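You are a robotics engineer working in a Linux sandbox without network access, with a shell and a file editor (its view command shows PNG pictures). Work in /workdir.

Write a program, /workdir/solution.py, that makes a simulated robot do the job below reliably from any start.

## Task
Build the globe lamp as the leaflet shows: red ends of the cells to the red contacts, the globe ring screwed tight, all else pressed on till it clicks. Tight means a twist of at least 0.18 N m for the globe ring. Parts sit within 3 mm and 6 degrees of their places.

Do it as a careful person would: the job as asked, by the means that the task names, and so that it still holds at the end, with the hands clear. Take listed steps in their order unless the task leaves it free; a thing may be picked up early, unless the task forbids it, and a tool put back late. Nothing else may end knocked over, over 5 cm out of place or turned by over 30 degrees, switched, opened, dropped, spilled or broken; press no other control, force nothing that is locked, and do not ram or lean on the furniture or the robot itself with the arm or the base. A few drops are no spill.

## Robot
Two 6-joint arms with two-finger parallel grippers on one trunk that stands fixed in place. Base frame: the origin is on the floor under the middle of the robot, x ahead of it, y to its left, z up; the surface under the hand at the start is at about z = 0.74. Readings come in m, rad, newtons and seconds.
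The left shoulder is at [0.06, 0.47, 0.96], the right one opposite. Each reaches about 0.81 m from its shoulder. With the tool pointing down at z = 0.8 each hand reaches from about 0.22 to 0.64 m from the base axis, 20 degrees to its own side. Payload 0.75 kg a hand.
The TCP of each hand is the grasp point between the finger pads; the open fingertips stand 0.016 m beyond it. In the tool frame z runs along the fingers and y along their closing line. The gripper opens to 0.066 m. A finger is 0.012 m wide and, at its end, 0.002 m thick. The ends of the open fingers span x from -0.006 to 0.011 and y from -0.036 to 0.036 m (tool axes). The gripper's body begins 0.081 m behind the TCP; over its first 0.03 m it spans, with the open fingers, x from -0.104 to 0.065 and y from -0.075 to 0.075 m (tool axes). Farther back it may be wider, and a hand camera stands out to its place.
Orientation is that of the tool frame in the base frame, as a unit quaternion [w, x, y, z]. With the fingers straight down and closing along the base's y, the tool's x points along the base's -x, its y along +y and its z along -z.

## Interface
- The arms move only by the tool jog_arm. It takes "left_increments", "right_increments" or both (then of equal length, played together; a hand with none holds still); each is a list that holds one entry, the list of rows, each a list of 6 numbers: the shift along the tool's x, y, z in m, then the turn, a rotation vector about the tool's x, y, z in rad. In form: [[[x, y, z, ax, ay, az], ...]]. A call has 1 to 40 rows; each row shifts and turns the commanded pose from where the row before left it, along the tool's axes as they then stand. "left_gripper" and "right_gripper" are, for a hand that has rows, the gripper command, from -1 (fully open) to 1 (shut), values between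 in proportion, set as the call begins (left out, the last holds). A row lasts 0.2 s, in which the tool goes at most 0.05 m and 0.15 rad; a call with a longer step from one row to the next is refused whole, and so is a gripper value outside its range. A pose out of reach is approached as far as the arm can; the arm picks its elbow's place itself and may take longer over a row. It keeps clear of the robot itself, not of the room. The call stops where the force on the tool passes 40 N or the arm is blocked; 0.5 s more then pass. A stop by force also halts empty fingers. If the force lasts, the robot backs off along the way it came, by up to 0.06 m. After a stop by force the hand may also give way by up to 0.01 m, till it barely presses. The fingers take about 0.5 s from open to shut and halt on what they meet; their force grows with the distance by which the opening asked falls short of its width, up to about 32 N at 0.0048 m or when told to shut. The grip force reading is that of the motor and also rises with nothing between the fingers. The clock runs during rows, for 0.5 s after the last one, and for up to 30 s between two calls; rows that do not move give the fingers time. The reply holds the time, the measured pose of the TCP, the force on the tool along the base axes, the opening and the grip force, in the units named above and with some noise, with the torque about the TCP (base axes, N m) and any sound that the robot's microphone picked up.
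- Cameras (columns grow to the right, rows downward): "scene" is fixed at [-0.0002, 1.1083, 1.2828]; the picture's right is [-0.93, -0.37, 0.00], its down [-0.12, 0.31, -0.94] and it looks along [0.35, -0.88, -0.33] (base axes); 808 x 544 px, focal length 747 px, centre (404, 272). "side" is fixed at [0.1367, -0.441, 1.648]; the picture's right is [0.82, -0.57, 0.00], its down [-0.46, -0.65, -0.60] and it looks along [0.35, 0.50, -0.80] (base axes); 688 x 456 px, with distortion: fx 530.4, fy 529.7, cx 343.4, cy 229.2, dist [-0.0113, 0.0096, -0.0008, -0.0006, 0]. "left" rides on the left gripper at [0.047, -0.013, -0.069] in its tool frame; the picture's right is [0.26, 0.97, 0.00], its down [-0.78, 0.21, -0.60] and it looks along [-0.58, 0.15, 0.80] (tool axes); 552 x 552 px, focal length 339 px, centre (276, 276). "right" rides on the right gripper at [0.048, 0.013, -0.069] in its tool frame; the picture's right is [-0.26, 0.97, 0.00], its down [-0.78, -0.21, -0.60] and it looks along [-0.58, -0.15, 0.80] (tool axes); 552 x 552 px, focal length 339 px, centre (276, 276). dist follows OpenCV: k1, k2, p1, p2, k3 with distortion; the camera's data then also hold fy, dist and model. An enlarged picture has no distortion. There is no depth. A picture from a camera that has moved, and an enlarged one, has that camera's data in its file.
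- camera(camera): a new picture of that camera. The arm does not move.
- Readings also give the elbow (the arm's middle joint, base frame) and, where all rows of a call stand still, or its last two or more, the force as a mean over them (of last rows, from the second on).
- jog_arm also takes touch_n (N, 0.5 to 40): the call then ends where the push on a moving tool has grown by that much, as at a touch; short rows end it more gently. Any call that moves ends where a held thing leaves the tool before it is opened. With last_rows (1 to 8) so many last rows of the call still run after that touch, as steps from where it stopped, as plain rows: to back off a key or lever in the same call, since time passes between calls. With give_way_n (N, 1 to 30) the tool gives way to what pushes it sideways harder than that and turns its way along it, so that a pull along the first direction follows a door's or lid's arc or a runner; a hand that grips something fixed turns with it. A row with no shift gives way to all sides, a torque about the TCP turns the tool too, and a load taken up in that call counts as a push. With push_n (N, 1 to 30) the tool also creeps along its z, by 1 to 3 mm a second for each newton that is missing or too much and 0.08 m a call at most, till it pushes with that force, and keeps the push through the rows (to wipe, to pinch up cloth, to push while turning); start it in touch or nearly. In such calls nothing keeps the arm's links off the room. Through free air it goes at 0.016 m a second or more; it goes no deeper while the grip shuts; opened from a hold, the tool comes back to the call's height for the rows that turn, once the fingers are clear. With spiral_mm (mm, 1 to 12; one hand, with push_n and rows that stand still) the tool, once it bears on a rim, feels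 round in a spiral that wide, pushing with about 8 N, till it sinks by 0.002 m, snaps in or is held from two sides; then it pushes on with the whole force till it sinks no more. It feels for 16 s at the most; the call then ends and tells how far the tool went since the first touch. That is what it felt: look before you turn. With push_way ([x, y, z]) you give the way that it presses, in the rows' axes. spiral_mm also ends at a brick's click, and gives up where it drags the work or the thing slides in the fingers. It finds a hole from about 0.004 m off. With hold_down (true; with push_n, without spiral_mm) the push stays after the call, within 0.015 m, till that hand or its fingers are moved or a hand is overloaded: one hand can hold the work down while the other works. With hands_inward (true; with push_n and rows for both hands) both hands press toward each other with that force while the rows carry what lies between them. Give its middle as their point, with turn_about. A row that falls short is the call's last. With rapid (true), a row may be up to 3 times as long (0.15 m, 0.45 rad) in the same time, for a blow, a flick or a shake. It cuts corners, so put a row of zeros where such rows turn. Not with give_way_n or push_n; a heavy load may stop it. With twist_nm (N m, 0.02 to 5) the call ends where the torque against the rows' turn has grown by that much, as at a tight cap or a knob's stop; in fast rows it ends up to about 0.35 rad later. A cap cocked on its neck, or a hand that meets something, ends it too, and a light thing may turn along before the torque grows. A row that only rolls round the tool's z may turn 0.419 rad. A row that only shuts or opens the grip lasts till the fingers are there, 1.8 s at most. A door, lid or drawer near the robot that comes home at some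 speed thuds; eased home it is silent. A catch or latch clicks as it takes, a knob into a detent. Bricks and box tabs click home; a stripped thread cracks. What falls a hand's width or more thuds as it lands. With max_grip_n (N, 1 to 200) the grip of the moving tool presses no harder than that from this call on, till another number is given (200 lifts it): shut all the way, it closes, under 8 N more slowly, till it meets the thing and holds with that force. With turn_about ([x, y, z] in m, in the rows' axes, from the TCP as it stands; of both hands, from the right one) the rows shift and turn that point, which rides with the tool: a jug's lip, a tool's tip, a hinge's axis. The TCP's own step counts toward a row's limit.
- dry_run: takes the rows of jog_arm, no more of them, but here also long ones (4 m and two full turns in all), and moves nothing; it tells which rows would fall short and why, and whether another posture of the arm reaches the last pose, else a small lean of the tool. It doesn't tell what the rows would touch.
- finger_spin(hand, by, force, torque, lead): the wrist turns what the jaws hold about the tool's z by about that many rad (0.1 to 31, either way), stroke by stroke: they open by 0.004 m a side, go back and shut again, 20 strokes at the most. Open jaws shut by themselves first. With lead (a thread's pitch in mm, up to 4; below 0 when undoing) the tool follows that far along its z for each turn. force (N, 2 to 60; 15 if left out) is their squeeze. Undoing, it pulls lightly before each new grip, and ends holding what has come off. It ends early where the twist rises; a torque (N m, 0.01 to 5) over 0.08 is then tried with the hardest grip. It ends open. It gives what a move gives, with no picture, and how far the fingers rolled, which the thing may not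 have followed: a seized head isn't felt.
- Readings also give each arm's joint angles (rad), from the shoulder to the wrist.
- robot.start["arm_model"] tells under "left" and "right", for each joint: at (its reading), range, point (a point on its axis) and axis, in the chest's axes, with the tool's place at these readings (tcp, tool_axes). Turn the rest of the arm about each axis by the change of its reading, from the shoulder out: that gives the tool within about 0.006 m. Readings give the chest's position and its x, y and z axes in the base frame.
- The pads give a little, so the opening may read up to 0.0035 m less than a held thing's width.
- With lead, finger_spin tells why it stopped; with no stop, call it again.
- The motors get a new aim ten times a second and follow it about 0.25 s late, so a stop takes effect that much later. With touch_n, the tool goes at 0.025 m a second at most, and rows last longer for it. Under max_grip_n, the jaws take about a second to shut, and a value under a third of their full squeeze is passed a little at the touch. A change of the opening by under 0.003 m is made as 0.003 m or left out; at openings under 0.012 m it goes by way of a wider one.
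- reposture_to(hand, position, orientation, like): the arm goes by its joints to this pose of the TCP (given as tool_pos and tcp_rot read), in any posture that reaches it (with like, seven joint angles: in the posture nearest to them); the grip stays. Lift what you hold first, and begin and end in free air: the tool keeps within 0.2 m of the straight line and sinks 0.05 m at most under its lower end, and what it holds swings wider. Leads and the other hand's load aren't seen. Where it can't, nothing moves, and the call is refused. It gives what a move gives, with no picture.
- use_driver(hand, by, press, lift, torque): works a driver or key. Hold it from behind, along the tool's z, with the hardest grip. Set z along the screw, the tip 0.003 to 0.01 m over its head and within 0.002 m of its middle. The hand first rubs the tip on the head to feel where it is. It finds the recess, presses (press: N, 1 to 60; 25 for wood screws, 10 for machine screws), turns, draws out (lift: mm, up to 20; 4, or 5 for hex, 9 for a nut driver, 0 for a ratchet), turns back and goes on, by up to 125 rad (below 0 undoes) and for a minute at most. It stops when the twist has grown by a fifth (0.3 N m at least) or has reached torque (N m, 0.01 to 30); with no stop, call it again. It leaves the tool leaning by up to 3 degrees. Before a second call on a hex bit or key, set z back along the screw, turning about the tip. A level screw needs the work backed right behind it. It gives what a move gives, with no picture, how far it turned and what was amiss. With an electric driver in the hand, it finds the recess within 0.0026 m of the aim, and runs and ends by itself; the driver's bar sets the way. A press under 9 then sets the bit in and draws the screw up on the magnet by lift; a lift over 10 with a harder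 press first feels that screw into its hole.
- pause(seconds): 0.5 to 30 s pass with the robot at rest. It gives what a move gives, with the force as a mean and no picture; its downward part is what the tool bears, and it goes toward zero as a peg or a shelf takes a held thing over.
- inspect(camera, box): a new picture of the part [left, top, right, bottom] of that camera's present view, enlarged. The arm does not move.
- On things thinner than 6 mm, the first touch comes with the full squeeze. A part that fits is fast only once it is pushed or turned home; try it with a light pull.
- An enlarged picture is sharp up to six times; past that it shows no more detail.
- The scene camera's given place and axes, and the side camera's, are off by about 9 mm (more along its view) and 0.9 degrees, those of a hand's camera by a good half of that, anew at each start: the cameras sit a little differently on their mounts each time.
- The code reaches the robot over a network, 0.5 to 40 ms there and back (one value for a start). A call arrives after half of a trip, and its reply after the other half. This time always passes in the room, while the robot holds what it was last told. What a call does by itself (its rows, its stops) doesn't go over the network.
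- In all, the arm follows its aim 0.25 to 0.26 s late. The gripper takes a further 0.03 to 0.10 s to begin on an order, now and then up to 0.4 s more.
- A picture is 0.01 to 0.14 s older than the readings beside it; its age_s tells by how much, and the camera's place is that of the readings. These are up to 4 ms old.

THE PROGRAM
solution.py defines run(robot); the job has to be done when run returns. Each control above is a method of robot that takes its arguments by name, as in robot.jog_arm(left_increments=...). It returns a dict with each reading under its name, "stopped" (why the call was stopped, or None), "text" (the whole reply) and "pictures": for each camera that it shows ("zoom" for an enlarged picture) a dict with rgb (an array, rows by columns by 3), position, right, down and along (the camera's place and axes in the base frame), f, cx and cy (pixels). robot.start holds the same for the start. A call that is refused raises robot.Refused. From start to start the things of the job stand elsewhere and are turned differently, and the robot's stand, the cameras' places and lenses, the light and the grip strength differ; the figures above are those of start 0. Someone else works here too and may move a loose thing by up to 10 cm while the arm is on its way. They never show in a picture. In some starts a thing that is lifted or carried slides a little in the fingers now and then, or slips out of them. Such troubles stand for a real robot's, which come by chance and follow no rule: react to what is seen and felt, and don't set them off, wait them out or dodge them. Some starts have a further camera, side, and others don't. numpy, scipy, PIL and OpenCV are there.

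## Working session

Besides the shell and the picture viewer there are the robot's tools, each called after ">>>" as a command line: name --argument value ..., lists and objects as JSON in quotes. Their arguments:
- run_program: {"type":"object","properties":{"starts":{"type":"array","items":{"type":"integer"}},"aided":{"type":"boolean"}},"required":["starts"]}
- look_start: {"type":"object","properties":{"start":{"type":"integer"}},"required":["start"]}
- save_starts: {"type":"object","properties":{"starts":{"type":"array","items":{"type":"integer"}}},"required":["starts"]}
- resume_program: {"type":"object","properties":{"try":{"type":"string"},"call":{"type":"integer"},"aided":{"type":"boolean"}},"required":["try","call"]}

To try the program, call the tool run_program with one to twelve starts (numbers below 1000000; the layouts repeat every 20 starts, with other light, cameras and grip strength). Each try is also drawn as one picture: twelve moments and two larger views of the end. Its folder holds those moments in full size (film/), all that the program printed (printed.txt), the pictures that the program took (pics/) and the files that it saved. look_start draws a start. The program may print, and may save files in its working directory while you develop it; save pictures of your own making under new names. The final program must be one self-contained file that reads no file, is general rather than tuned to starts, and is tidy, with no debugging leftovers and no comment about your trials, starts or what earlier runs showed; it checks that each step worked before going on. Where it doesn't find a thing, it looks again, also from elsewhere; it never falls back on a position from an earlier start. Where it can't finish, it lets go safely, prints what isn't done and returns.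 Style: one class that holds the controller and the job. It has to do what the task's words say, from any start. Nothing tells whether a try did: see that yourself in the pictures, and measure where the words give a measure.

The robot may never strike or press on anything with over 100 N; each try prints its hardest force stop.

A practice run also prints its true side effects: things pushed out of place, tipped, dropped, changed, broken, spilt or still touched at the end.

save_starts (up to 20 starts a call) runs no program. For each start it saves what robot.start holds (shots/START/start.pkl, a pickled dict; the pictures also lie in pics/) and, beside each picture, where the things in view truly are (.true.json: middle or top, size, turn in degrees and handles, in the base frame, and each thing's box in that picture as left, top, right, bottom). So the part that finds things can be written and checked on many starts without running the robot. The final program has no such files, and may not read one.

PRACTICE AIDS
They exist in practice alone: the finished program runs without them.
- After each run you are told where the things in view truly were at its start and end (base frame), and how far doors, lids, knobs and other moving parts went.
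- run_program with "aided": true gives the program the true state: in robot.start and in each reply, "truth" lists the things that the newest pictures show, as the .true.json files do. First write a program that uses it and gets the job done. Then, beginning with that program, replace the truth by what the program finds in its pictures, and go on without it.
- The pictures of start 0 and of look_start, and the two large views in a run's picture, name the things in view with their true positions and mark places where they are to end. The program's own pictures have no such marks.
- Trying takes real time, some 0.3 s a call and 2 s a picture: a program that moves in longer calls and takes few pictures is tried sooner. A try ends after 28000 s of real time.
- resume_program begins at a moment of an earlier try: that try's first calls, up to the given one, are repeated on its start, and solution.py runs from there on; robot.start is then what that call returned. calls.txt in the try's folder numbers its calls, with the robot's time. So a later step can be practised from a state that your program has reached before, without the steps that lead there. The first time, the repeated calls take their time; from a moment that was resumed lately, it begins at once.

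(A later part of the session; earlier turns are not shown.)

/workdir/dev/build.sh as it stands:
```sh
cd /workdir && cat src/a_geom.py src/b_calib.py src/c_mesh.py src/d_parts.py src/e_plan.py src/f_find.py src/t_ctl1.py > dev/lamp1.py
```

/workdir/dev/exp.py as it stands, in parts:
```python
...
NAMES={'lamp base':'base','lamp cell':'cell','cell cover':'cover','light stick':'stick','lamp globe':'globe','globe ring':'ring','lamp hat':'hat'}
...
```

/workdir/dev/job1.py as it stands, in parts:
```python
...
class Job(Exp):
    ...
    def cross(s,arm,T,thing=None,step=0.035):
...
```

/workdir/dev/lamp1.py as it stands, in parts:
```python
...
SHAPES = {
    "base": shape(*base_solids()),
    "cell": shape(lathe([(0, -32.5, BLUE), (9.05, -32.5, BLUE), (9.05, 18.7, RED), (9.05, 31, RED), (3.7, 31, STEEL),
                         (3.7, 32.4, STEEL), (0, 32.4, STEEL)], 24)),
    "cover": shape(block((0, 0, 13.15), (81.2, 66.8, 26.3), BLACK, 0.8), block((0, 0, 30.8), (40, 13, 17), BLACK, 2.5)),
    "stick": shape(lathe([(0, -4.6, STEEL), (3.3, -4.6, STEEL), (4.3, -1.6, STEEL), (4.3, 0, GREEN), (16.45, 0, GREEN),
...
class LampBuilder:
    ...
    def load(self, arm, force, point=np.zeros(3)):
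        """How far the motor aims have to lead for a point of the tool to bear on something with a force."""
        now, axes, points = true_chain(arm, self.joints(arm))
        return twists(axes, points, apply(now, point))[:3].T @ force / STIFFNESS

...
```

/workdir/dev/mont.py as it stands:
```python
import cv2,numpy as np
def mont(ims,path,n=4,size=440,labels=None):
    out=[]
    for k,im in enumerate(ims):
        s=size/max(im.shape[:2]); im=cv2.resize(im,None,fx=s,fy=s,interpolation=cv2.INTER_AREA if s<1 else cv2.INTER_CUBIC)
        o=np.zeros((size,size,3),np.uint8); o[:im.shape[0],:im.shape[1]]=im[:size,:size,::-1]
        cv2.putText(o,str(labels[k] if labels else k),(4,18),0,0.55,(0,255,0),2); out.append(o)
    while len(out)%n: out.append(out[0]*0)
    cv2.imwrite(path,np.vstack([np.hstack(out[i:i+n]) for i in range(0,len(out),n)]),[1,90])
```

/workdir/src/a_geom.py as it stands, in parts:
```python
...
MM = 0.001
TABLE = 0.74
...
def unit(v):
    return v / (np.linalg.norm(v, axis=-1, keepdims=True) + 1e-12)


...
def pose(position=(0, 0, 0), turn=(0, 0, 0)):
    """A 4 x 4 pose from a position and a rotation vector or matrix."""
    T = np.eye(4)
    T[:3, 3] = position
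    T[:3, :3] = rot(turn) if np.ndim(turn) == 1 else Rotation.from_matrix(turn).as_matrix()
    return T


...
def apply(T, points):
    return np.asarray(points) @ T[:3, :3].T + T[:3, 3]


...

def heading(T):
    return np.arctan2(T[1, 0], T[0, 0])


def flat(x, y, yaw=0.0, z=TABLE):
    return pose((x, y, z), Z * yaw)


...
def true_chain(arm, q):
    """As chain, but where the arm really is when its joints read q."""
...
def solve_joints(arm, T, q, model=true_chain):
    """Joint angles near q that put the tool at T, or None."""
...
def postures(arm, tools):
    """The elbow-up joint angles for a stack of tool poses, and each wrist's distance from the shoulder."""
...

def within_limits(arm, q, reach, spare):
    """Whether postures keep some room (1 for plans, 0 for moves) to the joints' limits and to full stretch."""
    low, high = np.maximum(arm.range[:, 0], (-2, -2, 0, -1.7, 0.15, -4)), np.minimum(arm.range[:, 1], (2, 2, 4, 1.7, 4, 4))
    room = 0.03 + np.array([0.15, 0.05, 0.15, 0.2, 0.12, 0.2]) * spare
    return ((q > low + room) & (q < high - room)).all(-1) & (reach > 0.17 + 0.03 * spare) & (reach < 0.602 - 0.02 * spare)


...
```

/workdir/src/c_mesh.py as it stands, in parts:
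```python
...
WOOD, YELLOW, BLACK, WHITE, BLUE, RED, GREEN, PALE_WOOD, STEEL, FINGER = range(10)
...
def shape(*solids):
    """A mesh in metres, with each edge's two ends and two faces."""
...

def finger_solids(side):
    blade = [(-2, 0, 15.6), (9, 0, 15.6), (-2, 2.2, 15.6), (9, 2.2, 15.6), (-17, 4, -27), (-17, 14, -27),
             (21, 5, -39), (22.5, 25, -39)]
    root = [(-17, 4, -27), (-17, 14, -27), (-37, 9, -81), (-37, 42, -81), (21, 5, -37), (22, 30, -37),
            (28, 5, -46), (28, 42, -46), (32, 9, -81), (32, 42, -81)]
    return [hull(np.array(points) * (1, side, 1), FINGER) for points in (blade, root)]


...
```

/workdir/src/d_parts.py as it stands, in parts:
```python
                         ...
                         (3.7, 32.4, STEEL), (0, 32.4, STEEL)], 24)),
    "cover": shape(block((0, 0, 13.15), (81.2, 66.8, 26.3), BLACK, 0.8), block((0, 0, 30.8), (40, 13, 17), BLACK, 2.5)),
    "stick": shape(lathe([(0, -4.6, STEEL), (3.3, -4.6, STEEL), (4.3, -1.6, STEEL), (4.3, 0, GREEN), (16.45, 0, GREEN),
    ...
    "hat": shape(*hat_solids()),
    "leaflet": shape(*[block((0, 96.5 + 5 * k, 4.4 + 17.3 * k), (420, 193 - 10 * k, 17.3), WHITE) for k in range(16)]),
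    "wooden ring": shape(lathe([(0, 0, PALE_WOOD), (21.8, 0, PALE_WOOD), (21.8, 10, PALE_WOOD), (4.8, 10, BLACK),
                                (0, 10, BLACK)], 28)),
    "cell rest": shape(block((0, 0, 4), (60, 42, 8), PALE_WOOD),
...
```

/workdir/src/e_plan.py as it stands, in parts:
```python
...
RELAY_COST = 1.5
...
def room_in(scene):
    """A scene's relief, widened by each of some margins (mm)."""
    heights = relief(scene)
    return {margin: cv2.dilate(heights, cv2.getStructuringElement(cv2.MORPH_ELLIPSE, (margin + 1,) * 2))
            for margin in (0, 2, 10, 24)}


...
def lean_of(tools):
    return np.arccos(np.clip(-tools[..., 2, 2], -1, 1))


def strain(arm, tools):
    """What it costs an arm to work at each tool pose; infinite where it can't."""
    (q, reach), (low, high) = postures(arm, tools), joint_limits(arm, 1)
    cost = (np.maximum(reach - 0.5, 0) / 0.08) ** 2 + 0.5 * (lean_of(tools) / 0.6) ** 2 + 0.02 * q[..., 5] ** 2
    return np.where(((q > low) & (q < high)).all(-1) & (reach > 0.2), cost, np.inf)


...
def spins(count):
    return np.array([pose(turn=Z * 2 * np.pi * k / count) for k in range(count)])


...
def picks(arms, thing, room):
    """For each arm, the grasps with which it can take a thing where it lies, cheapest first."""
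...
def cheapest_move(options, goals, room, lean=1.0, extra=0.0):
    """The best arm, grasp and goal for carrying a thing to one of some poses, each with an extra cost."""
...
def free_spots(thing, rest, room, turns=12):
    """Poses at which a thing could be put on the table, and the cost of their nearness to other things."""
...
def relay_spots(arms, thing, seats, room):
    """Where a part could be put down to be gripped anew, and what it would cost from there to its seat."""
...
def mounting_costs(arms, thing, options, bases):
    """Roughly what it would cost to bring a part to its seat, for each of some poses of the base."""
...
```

```bash
cd /workdir && cat dev/job1.py
```

```text
from exp import *
SEATS={"cell":[(38,17,36),(38,-17,36)],"cover":[(38,0,24)],"stick":[(-50,0,30)],"globe":[(-50,0,37.1)],"ring":[(-50,0,30.7)],"hat":[(-50,0,110)]}
FITS={"cell":(25,15,30,30),"cover":(32,22,35,2),"stick":(25,6,65,24),"globe":(50,6.5,35,24),"ring":(95,73.5,30,24),"hat":(22,12,30,2)}
ON_TABLE=free_to([6,6,0.3],[0.1,0.1,5])
class Job(Exp):
    def __init__(s,robot,start):
        resumed=robot.start['clock']>0
        now=robot.start
        if resumed: robot=SimpleNamespace(start={**pickle.load(open(f'/workdir/shots/{start%20}/start.pkl','rb')),**({})},Refused=robot.Refused,**{k:getattr(robot,k) for k in('jog_arm','camera','inspect','pause','finger_spin','dry_run')})
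        super().__init__(robot,start); s.views=[]; s.heard=[]
        s.reply=now
        if resumed:
            for a in s.arms: a.aim=s.joints(a)+a.lags.mean(0)
        else:
            s.things=[]
            for t in now['truth']:
                k=NAMES.get(t['name']); T=flat(*t['centre'][:2],np.radians(t['yaw']))
                if k=='cell': T=T@pose((0,0,0.017),Y*np.pi/2)
                if k: s.things.append(SimpleNamespace(kind=k,mesh=SHAPES[k],T=T))
                elif t['name']=='lamp leaflet': s.things.append(SimpleNamespace(kind='leaflet',T=T,mesh=shape(*[block((0,-97+12*i+(194-12*i)/2,10.5*(i+1)),(420,194-12*i,21*(i+1)),WHITE) for i in range(13)])))
                else: s.things.append(SimpleNamespace(kind=t['name'],T=T,mesh=shape(block((0,0,t['size'][2]*500),np.array(t['size'])*1000,PALE_WOOD))))
    def checkpoint(s,name):
        pickle.dump(s.things,open(f'/workdir/dev/cache/{name}.pkl','wb')); pickle.dump([(a.aim,a.lags) for a in s.arms],open(f'/workdir/dev/cache/{name}_arms.pkl','wb')); s.reply=s.robot.pause(seconds=0.5); print('CHECKPOINT',name,'call',s.robot.n)
    def restore(s,name):
        s.things=pickle.load(open(f'/workdir/dev/cache/{name}.pkl','rb')); f=f'/workdir/dev/cache/{name}_arms.pkl'
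        if os.path.exists(f):
            for a,x in zip(s.arms,pickle.load(open(f,'rb'))): a.aim,a.lags=x
    def part(s,kind,k=0): return [t for t in s.things if t.kind==kind][k]
    def send(s,arm,aims,**o):
        super().send(arm,aims,**o)
        if s.reply.get('heard'): s.heard.append(s.reply['heard'])
    def see(s,a,box=None):
        v=s.look(a,box); s.views.append(SimpleNamespace(**vars(v))); return prepare(v)
    def dump(s): pickle.dump(s.views,open('views.pkl','wb'))
    def scene(s,*without): return [(t.mesh,t.T) for t in s.things if not any(t is w for w in without)]
    def near(s,thing): return [(t.mesh,t.T) for t in s.things if t is not thing and t.kind in SHAPES and np.linalg.norm(t.T[:3,3]-thing.T[:3,3])<0.13]
    def room(s,*without):
        h=relief(s.scene(*without)+[STAND]); return [widened(h,m*MM) for m in (2,10,22)]
    def costs(s,arm,tools,openings,room,own=None):
        cost=strain(arm,tools)
        for o in np.unique(openings):
            w=np.isfinite(cost)&(openings==o); f=[headroom(r,tools[w],fingers_at(o)) for r in room[:2]]; b=[headroom(r,tools[w],BODY_POINTS) for r in room[1:]]
            if own is not None: b[0]=np.minimum(b[0],headroom(own,tools[w],BODY_POINTS))
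            cost[w]+=np.where((f[0]<1*MM)|(b[0]<6*MM),np.inf,0.3*(f[1]<1*MM)+0.3*(b[1]<15*MM))
        return cost
    def picks(s,thing,T,room):
        tools,widths=grasps(thing.kind,T); own=widened(relief([(thing.mesh,T)]),4*MM)
        return [(arm,inv(T)@tools[ok],widths[ok],cost[ok]) for arm in s.arms for cost in [s.costs(arm,tools,np.minimum(widths+16*MM,FULL_OPENING),room,own)] for ok in [np.isfinite(cost)]]
    def plan(s,picks,goals,room,lean=np.pi,extra=0):
        best=SimpleNamespace(cost=np.inf)
        for arm,G,widths,cost in picks:
            tools=goals[:,None]@G; total=strain(arm,tools)+cost+np.where(lean_of(tools)>lean,np.inf,0)+np.reshape(extra,(-1,1))
            order=np.argsort(total,None)[:300]; i,j=np.unravel_index(order[np.isfinite(total.flat[order])],total.shape)
            if len(i):
                exact=s.costs(arm,tools[i,j],np.minimum(widths[j]+8*MM,FULL_OPENING),room)+total[i,j]-strain(arm,tools[i,j]); k=exact.argmin()
                if exact[k]<best.cost: best=SimpleNamespace(cost=exact[k],arm=arm,grasp=G[j[k]],width=widths[j[k]],goal=goals[i[k]])
        if best.cost<np.inf: print('plan',best.arm.name,'cost %.2f'%best.cost,'lean at goal %.0f'%np.degrees(lean_of(best.goal@best.grasp)))
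        return best
    def line(s,arm,q,T,step):
        goal=joints_for(arm,T)
        if goal is None: raise Failed('a pose is out of reach')
        start=true_chain(arm,q)[0]; count=max(np.linalg.norm(gap(T,start)[:3])/step,np.abs(goal-q).max()/(3.5*step)); path=[]
        for t in np.linspace(0,1,int(1.3*count)+3)[1:]:
            t=0.6*t*t*(3-2*t)+0.4*t; guess=q+t*(goal-q)
            point=solve_joints(arm,pose(start[:3,3]+t*(T-start)[:3,3],true_chain(arm,guess)[0][:3,:3]),guess)
            path.append(guess if point is None else point)
        return path
    def travel(s,arm,T,thing=None,step=0.035):
        for other in s.arms:
            if other is not arm and abs(s.tool(other)[1,3]-0.5*other.side)+abs(s.tool(other)[2,3]-1)>0.03: s.cross(other,downward((0.27,0.5*other.side,1.0),0))
        s.cross(arm,T,thing,step)
    def cross(s,arm,T,thing=None,step=0.035):
        q,now=s.joints(arm),s.tool(arm); points=np.vstack([fingers_at(s.opening(arm)),BODY_POINTS])
        if thing: points=np.vstack([points,apply(inv(thing.grasp),thing.mesh.points)])
        way=np.array([true_chain(arm,p)[0] for p in [q]+s.line(arm,q,T,0.015)])
        top=(way[:,2,3]-headroom(s.room(thing)[1],way,points)).max()+15*MM
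        path=[q]
        for stop in (raised(now,max(top-now[2,3],0)),raised(T,max(top-T[2,3],0)),T):
            if np.abs(gap(stop,true_chain(arm,path[-1])[0])).max()>0.002: path+=s.line(arm,path[-1],stop,step)
        s.follow(arm,path[1:] or path)
    def pick(s,plan,thing):
        arm=plan.arm; s.grip(arm,min(plan.width+16*MM,FULL_OPENING)); tool=thing.T@plan.grasp
        top=apply(thing.T,thing.mesh.points)[:,2].max(); up=top+35*MM-tool[2,3]
        s.travel(arm,raised(tool,up))
        for search in (6,2):
            v=s.see(arm); thing.T,q=fit([v],thing.mesh,thing.T,free_to([6,6,0.5],[1,1,5]) if lying(thing.T) else ON_TABLE,s.near(thing)+fingers_of(v),search*MM); print(thing.kind,'%.2f'%q,thing.T[:3,3]*1000,'lean %.0f'%np.degrees(lean_of(tool))); s.shot(v,[(thing.mesh,thing.T)],thing.kind)
            s.glide(arm,raised(thing.T@plan.grasp,(up-15*MM)*(search>2)),0.012)
        print(s.settle(arm,thing.T@plan.grasp,PAD,within=(1,1,1.5,20,20,20),tries=4))
        s.grip(arm,0); s.state(arm,'shut'); thing.grasp=inv(thing.T)@s.tool(arm)
        shift=apply(inv(thing.grasp),np.array(HOLDS[thing.kind][0])*MM)[1]; thing.grasp=thing.grasp@pose(Y*shift)
        s.held(arm,thing,'on table')
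        s.glide(arm,raised(s.tool(arm),0.03),0.012); s.state(arm,'lifted'); s.held(arm,thing,'lifted')
    def held(s,arm,thing,tag,v=None):
        v=v or s.see(arm); tool=true_chain(arm,v.q)[0]; T0=tool@inv(thing.grasp)
        T,q=fit([v],thing.mesh,T0,free_to([2,0.3,2],[1,5,1],tool[:3,:3]),fingers_of(v),3*MM)
        d=gap(inv(tool)@T,inv(tool)@T0); print('   held',tag,'%.2f'%q,d[:3]*1000,np.degrees(d[3:])); s.shot(v,[(thing.mesh,T)],tag); thing.T=T; thing.grasp=inv(T)@tool; return v
    def release(s,arm,width):
        s.relax(arm); s.grip(arm,min(width+8*MM,FULL_OPENING))
    def set_down(s,plan,thing):
        arm=plan.arm; s.travel(arm,raised(plan.goal@thing.grasp,0.02),thing,0.025); s.held(arm,thing,'over spot')
        s.glide(arm,raised(plan.goal@thing.grasp,-1*MM),0.005,free=False); s.state(arm,'down'); thing.T=plan.goal; s.release(arm,plan.width)
        s.glide(arm,raised(s.tool(arm),apply(thing.T,thing.mesh.points)[:,2].max()+35*MM-s.tool(arm)[2,3]),0.015)
        v=s.see(arm); thing.T,q=fit([v],thing.mesh,thing.T,free_to([6,6,0.5],[1,1,5]) if lying(thing.T) else ON_TABLE,fingers_of(v)); print('set down %.2f'%q,gap(thing.T,plan.goal)*1000); s.shot(v,[(thing.mesh,thing.T)],'down')
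    def seat_of(s,thing,k=0): return s.part('base').T@pose(np.array(SEATS[thing.kind][k])*MM,Y*np.pi/2*(thing.kind=='cell'))
    def seat_plan(s,thing,k=0):
        room=s.room(thing); _,_,lean,n=FITS[thing.kind]
        return s.plan(s.picks(thing,thing.T,room),s.seat_of(thing,k)@spins(n),room,np.radians(lean))
    def rebase(s,v,thing,search):
        base=s.part('base'); T,q=fit([v],base.mesh,base.T,ON_TABLE,s.near(base)+fingers_of(v),search*MM); D=T@inv(base.T); print('   base %.2f'%q,gap(T,base.T)*1000)
        for t in s.things:
            if t is base or getattr(t,'seated',False): t.T=D@t.T
        s.shot(v,[(base.mesh,base.T),(thing.mesh,thing.T)],'base')
    def align(s,plan,thing,k=0):
        arm=plan.arm; base=s.part('base'); local=inv(base.T)@plan.goal; hover,gate=np.array(FITS[thing.kind][:2])*MM
        target=lambda h: raised(base.T@local@thing.grasp,h)
        s.travel(arm,target(hover),thing,0.025); s.rebase(s.held(arm,thing,'hover'),thing,6)
        s.settle(arm,target(hover),inv(thing.grasp)[:3,3],within=(1.5,1.5,3,20,20,20),tries=2)
        s.glide(arm,target(gate+2*MM),0.008); s.rebase(s.held(arm,thing,'gate'),thing,2)
        print('   settle',s.settle(arm,target(gate+1*MM),inv(thing.grasp)[:3,3]))
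        return target
    def push(s,arm,T,forces,point=np.zeros(3)):
        q=s.joints(arm); goal=solve_joints(arm,T,q); base=goal+np.where(np.abs(goal-q)>LEAST_MOVE,np.where(goal>q,arm.lags[1],arm.lags[0]),arm.aim-q); n=len(s.heard)
        for F in forces:
            s.send(arm,np.linspace(arm.aim,base+s.load(arm,-Z*F,point),4)[1:]); print('   push',F,gap(s.tool(arm)@pose(point),T@pose(point))*1000,s.reply[arm.name+'_ft_force'])
            if len(s.heard)>n: return True
    def spots(s,thing):
        T=thing.T; rest=flat(0,0)@(pose((0,0,REST[thing.kind][0]*MM),Y*np.radians(REST[thing.kind][1])) if lying(T) else np.eye(4))
        rest=rest@pose(turn=Z*np.arctan2(T[2,1],-T[2,0])*lying(T))
        x,y,yaw=lattice((0.26,0.635,16),(-0.45,0.45,37),(0,2*np.pi*11/12,12)).T
        P=np.tile(np.eye(4),(len(x),1,1)); P[:,:3,:3]=Rotation.from_euler('z',yaw).as_matrix(); P[:,0,3],P[:,1,3]=x,y; P=P@rest
        free=cv2.distanceTransform((relief(s.scene(thing)+[STAND])<TABLE+MM).astype(np.uint8),cv2.DIST_L2,5)*GRID_STEP
        lo,hi=thing.mesh.points.min(0),thing.mesh.points.max(0); box=lattice(*[(a,b,int((b-a)/0.03)+2) for a,b in zip(lo,hi)])
        clear=free[cells_of(box@np.swapaxes(P[:,:3,:3],1,2)+P[:,None,:3,3])].min(1); ok=clear>0.016
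        return P[ok],(np.maximum(0.06-clear[ok],0)/0.05)**2
    def route(s,thing,seats,lean):
        t0=time.time(); room=s.room(thing); picks=s.picks(thing,thing.T,room); best=s.plan(picks,seats,room,lean); best.final=True
        if best.cost<1.5: return best
        P,crowd=s.spots(thing); bare=[np.full(GRID_SHAPE,TABLE,np.float32)]*3
        tools,widths=grasps(thing.kind,P[0]); pickn=np.random.default_rng(0).permutation(len(tools))[:120]; tools,widths=tools[pickn],widths[pickn]
        ok=(headroom(bare[0],tools,fingers_at(0.035))>1.5*MM)&(headroom(bare[0],tools,BODY_POINTS)>7*MM); G,widths=inv(P[0])@tools[ok],widths[ok]
        S=np.hstack([strain(a,P[:,None]@G) for a in s.arms])
        ends=(seats[:,None]@G).reshape(-1,4,4); op=np.tile(np.minimum(widths+8*MM,FULL_OPENING),len(seats))
        W=np.hstack([np.where(lean_of(ends)>lean,np.inf,s.costs(a,ends,op,room)).reshape(len(seats),-1).min(0) for a in s.arms])
        for _ in range(2):
            V=(S+W).min(1)+crowd+1.5; W=np.minimum(W,(S+V[:,None]).min(0))
        keep=np.argsort(V)[:1500]; picks=[(a,G_[k],w[k],c[k]) for a,G_,w,c in picks for k in [np.argsort(c)[:120]]]
        relay=s.plan(picks,P[keep],room,np.pi,V[keep]); relay.final=False; print('route time',time.time()-t0)
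        return best if best.cost<=relay.cost else relay
    def fetch(s,thing,k=0):
        for _ in range(4):
            _,_,lean,n=FITS[thing.kind]; p=s.route(thing,s.seat_of(thing,k)@spins(n),np.radians(lean)); s.pick(p,thing)
            if p.final: return p
            print('relay to',p.goal[:3,3]); s.set_down(p,thing)
REST={'cell':(9.05,90),'stick':(16.2,100.6),'globe':(24.7,92.8)}
def torques(b,a):
    T,ax,pt=chain(a,b.joints(a)); return twists(ax,pt,T[:3,3]).T@np.r_[b.reply[a.name+'_ft_force'],b.reply[a.name+'_ft_torque']]
```

```bash
cd /workdir && cat dev/exp.py && cat dev/t11.py && cat dev/om.py && cat solution.py
```

```text
from lamp1 import *
import lamp1 as L, pickle, os, time, vis
np.set_printoptions(precision=1,suppress=True,linewidth=200)
NAMES={'lamp base':'base','lamp cell':'cell','cell cover':'cover','light stick':'stick','lamp globe':'globe','globe ring':'ring','lamp hat':'hat'}
class Spy:
    def __init__(s,robot): s.r=robot; s.start=robot.start; s.Refused=robot.Refused; s.n=0; s.last=None
    def __getattr__(s,k):
        f=getattr(s.r,k)
        def g(**kw):
            r=f(**kw); s.n+=1
            extra={k:v for k,v in r.items() if k not in s.start and 'mean force' not in k and 'joints allow' not in k and k not in('pictures','truth','taken')}
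            if extra: print('   [%d %s]'%(s.n,k),extra)
            if 'truth' in r: s.truth=r['truth']
            return r
        return g
class Exp(LampBuilder):
    def __init__(s,robot,start):
        super().__init__(Spy(robot)); s.log=[]; s.k=0
        f=f'/workdir/dev/cache/cal{start}.pkl'
        if not os.path.exists(f):
            v=s.survey(); pickle.dump(dict(views=v,extra=(s.arms,robot.start.get('truth'))),open(f'/workdir/dev/cache/survey{start}.pkl','wb'))
            print('miss',calibrate(s.arms,v))
            pickle.dump([(a.errors,table_colour([x for x in v if x.arm is a])) for a in s.arms],open(f,'wb'))
        for a,(e,c) in zip(s.arms,pickle.load(open(f,'rb'))): a.errors,a.table_colour=e,c
    def send(s,arm,aims,**o):
        super().send(arm,aims,**o)
        s.log.append((arm.name,arm.aim,s.joints(arm),s.reply[arm.name+'_ft_force'],s.reply[arm.name+'_ft_torque']))
    def save(s,name='log.pkl'): pickle.dump((s.arms,s.log),open(name,'wb'))
    def truth(s,name,k=0):
        t=[t for t in s.robot.start['truth'] if NAMES.get(t['name'])==name][k]
        T=flat(*t['centre'][:2],np.radians(t['yaw']))
        return T@pose((0,0,0.017),Y*np.pi/2) if name=='cell' else T
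    def shot(s,view,scene,tag=''):
        s.k+=1; cv2.imwrite('o%02d%s.jpg'%(s.k,tag),vis.overlay(L,view,scene)[:,:,::-1])
    def state(s,a,tag=''):
        print(tag,'tool',s.tool(a)[:3,3]*1000-(0,0,740),'lag',(a.aim-s.joints(a))*1000,'F',s.reply[a.name+'_ft_force'],'open %.1f'%(s.opening(a)*1000),s.reply[a.name+'_gripper_force'])
    def see(s,a,box=None): return prepare(s.look(a,box))
    def best(s,a,Ts):
        c=[(abs(q[5]),k) for k,T in enumerate(Ts) for q in [joints_for(a,T)] if q is not None]
        return min(c)[1]
    def over(s,a,T,h=0.16):
        now=s.tool(a); top=max(TABLE+h,T[2,3])
        if now[2,3]<top-0.005: s.glide(a,raised(now,top-now[2,3]),0.025)
        s.glide(a,raised(T,top-T[2,3])); 
        if top>T[2,3]+0.002: s.glide(a,T,0.025)
    def press(s,a,T,forces,point=np.zeros(3),tag='press'):
        q=s.joints(a); goal=solve_joints(a,T,q); base=goal+np.where(np.abs(goal-q)>LEAST_MOVE,np.where(goal>q,a.lags[1],a.lags[0]),a.aim-q)
        for F in forces:
            aim=base+s.load(a,-Z*F,point); s.send(a,np.linspace(a.aim,aim,4)[1:]); s.state(a,f'{tag} {F} miss {gap(s.tool(a)@pose(point),T@pose(point))*1000}')
            if 'sound' in s.reply['text'] or 'click' in s.reply['text']: print([l for l in s.reply['text'].split('\n') if 'sound' in l or 'click' in l]); break
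    def relax(s,a):
        s.send(a,np.linspace(a.aim,s.joints(a)+a.lags.mean(0),3)[1:])
DOWN=np.diag([-1.0,1,-1,1])
def above(z,yaw=0): return pose((0,0,z*MM),Z*yaw)@DOWN@pose((-3.6*MM,0,0))
from exp import *
import sys
np.set_printoptions(precision=1)
def rest(z=0,tilt=0): return flat(0,0)@pose((0,0,z*MM),Y*np.radians(tilt))
tn=lambda n:np.arange(n)*2*np.pi/n
R={'leaflet':([rest()],np.radians(np.arange(-150,-30,2))),'base':([rest()],tn(72)),'cover':([rest()],tn(36)),'globe':([rest(),rest(24.7,92.8)],tn(24)),'hat':([rest()],tn(24)),'cell':([rest(17,90),rest(9,90)],tn(36)),'ring':([rest()],[0]),'stick':([rest(16.2,100.6)],tn(36)),'wooden ring':([rest()],[0])}
FOOT=shape(block((0,5,4),(420,10,8),WHITE))
N={**NAMES,'wooden ring':'wooden ring','lamp leaflet':'leaflet'}
for S in map(int,sys.argv[1:]):
    d=pickle.load(open(f'cache/views{S}.pkl','rb')); V=[prepare(v) for v in d['views']]; t0=time.time(); H=[halved(v) for v in V]
    tr=[t for v in V for t in v.truth]+d['truth']; found=[]; out=[]
    for k in ('leaflet','base','cover','globe','hat','cell','cell','ring','stick','wooden ring'):
        m=SHAPES[k]; hid=lambda c:[(SHAPES[f],T) for f,T in found if f=='leaflet' or c in SHAPES[f].colours]
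        res=[(sc,T@r) for r in R[k][0] for sc,T in [sweep(H,leaflet_probes() if k=='leaflet' else probes(m,r),R[k][1],hid)]]; sc,T=max(res,key=lambda x:x[0]); found.append((k,T))
        c=apply(T,(m.points.min(0)+m.points.max(0))/2); t=min([t for t in tr if N.get(t['name'])==k],key=lambda t:np.linalg.norm(c-t['centre']))
        yaw=np.degrees(np.arctan2(T[1,2],T[0,2]) if lying(T) else heading(T))
        out.append('%s %s d%.0f a%.0f'%(k[:4],'/'.join('%.2f'%r[0] for r in res),np.linalg.norm((c-t['centre'])[:2])*1000,(yaw-t['yaw']+180)%360-180))
    print(S,'%.0fs'%(time.time()-t0),' | '.join(out),flush=True)
import sys,glob,cv2
from mont import mont
fs=sorted(glob.glob(f'/workdir/runs/{sys.argv[1]}*/o*.jpg'))
if len(sys.argv)>4: fs=[fs[int(i)] for i in sys.argv[4].split(',')]
mont([cv2.imread(f)[:,:,::-1] for f in fs],'a.jpg',int(sys.argv[2]),int(sys.argv[3]),[f.split('/')[-1] for f in fs])
import sys; sys.path.insert(0,'/workdir/dev')
from exp import *
class B(LampBuilder):
    def look(s,arm,box=None):
        v=super().look(arm,box); v.truth=s.robot.truth; return v
def run(robot):
    b=B(Spy(robot)); views=b.survey()
    pickle.dump(dict(views=views,arms=b.arms,truth=robot.start['truth']),open('survey.pkl','wb'))
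```

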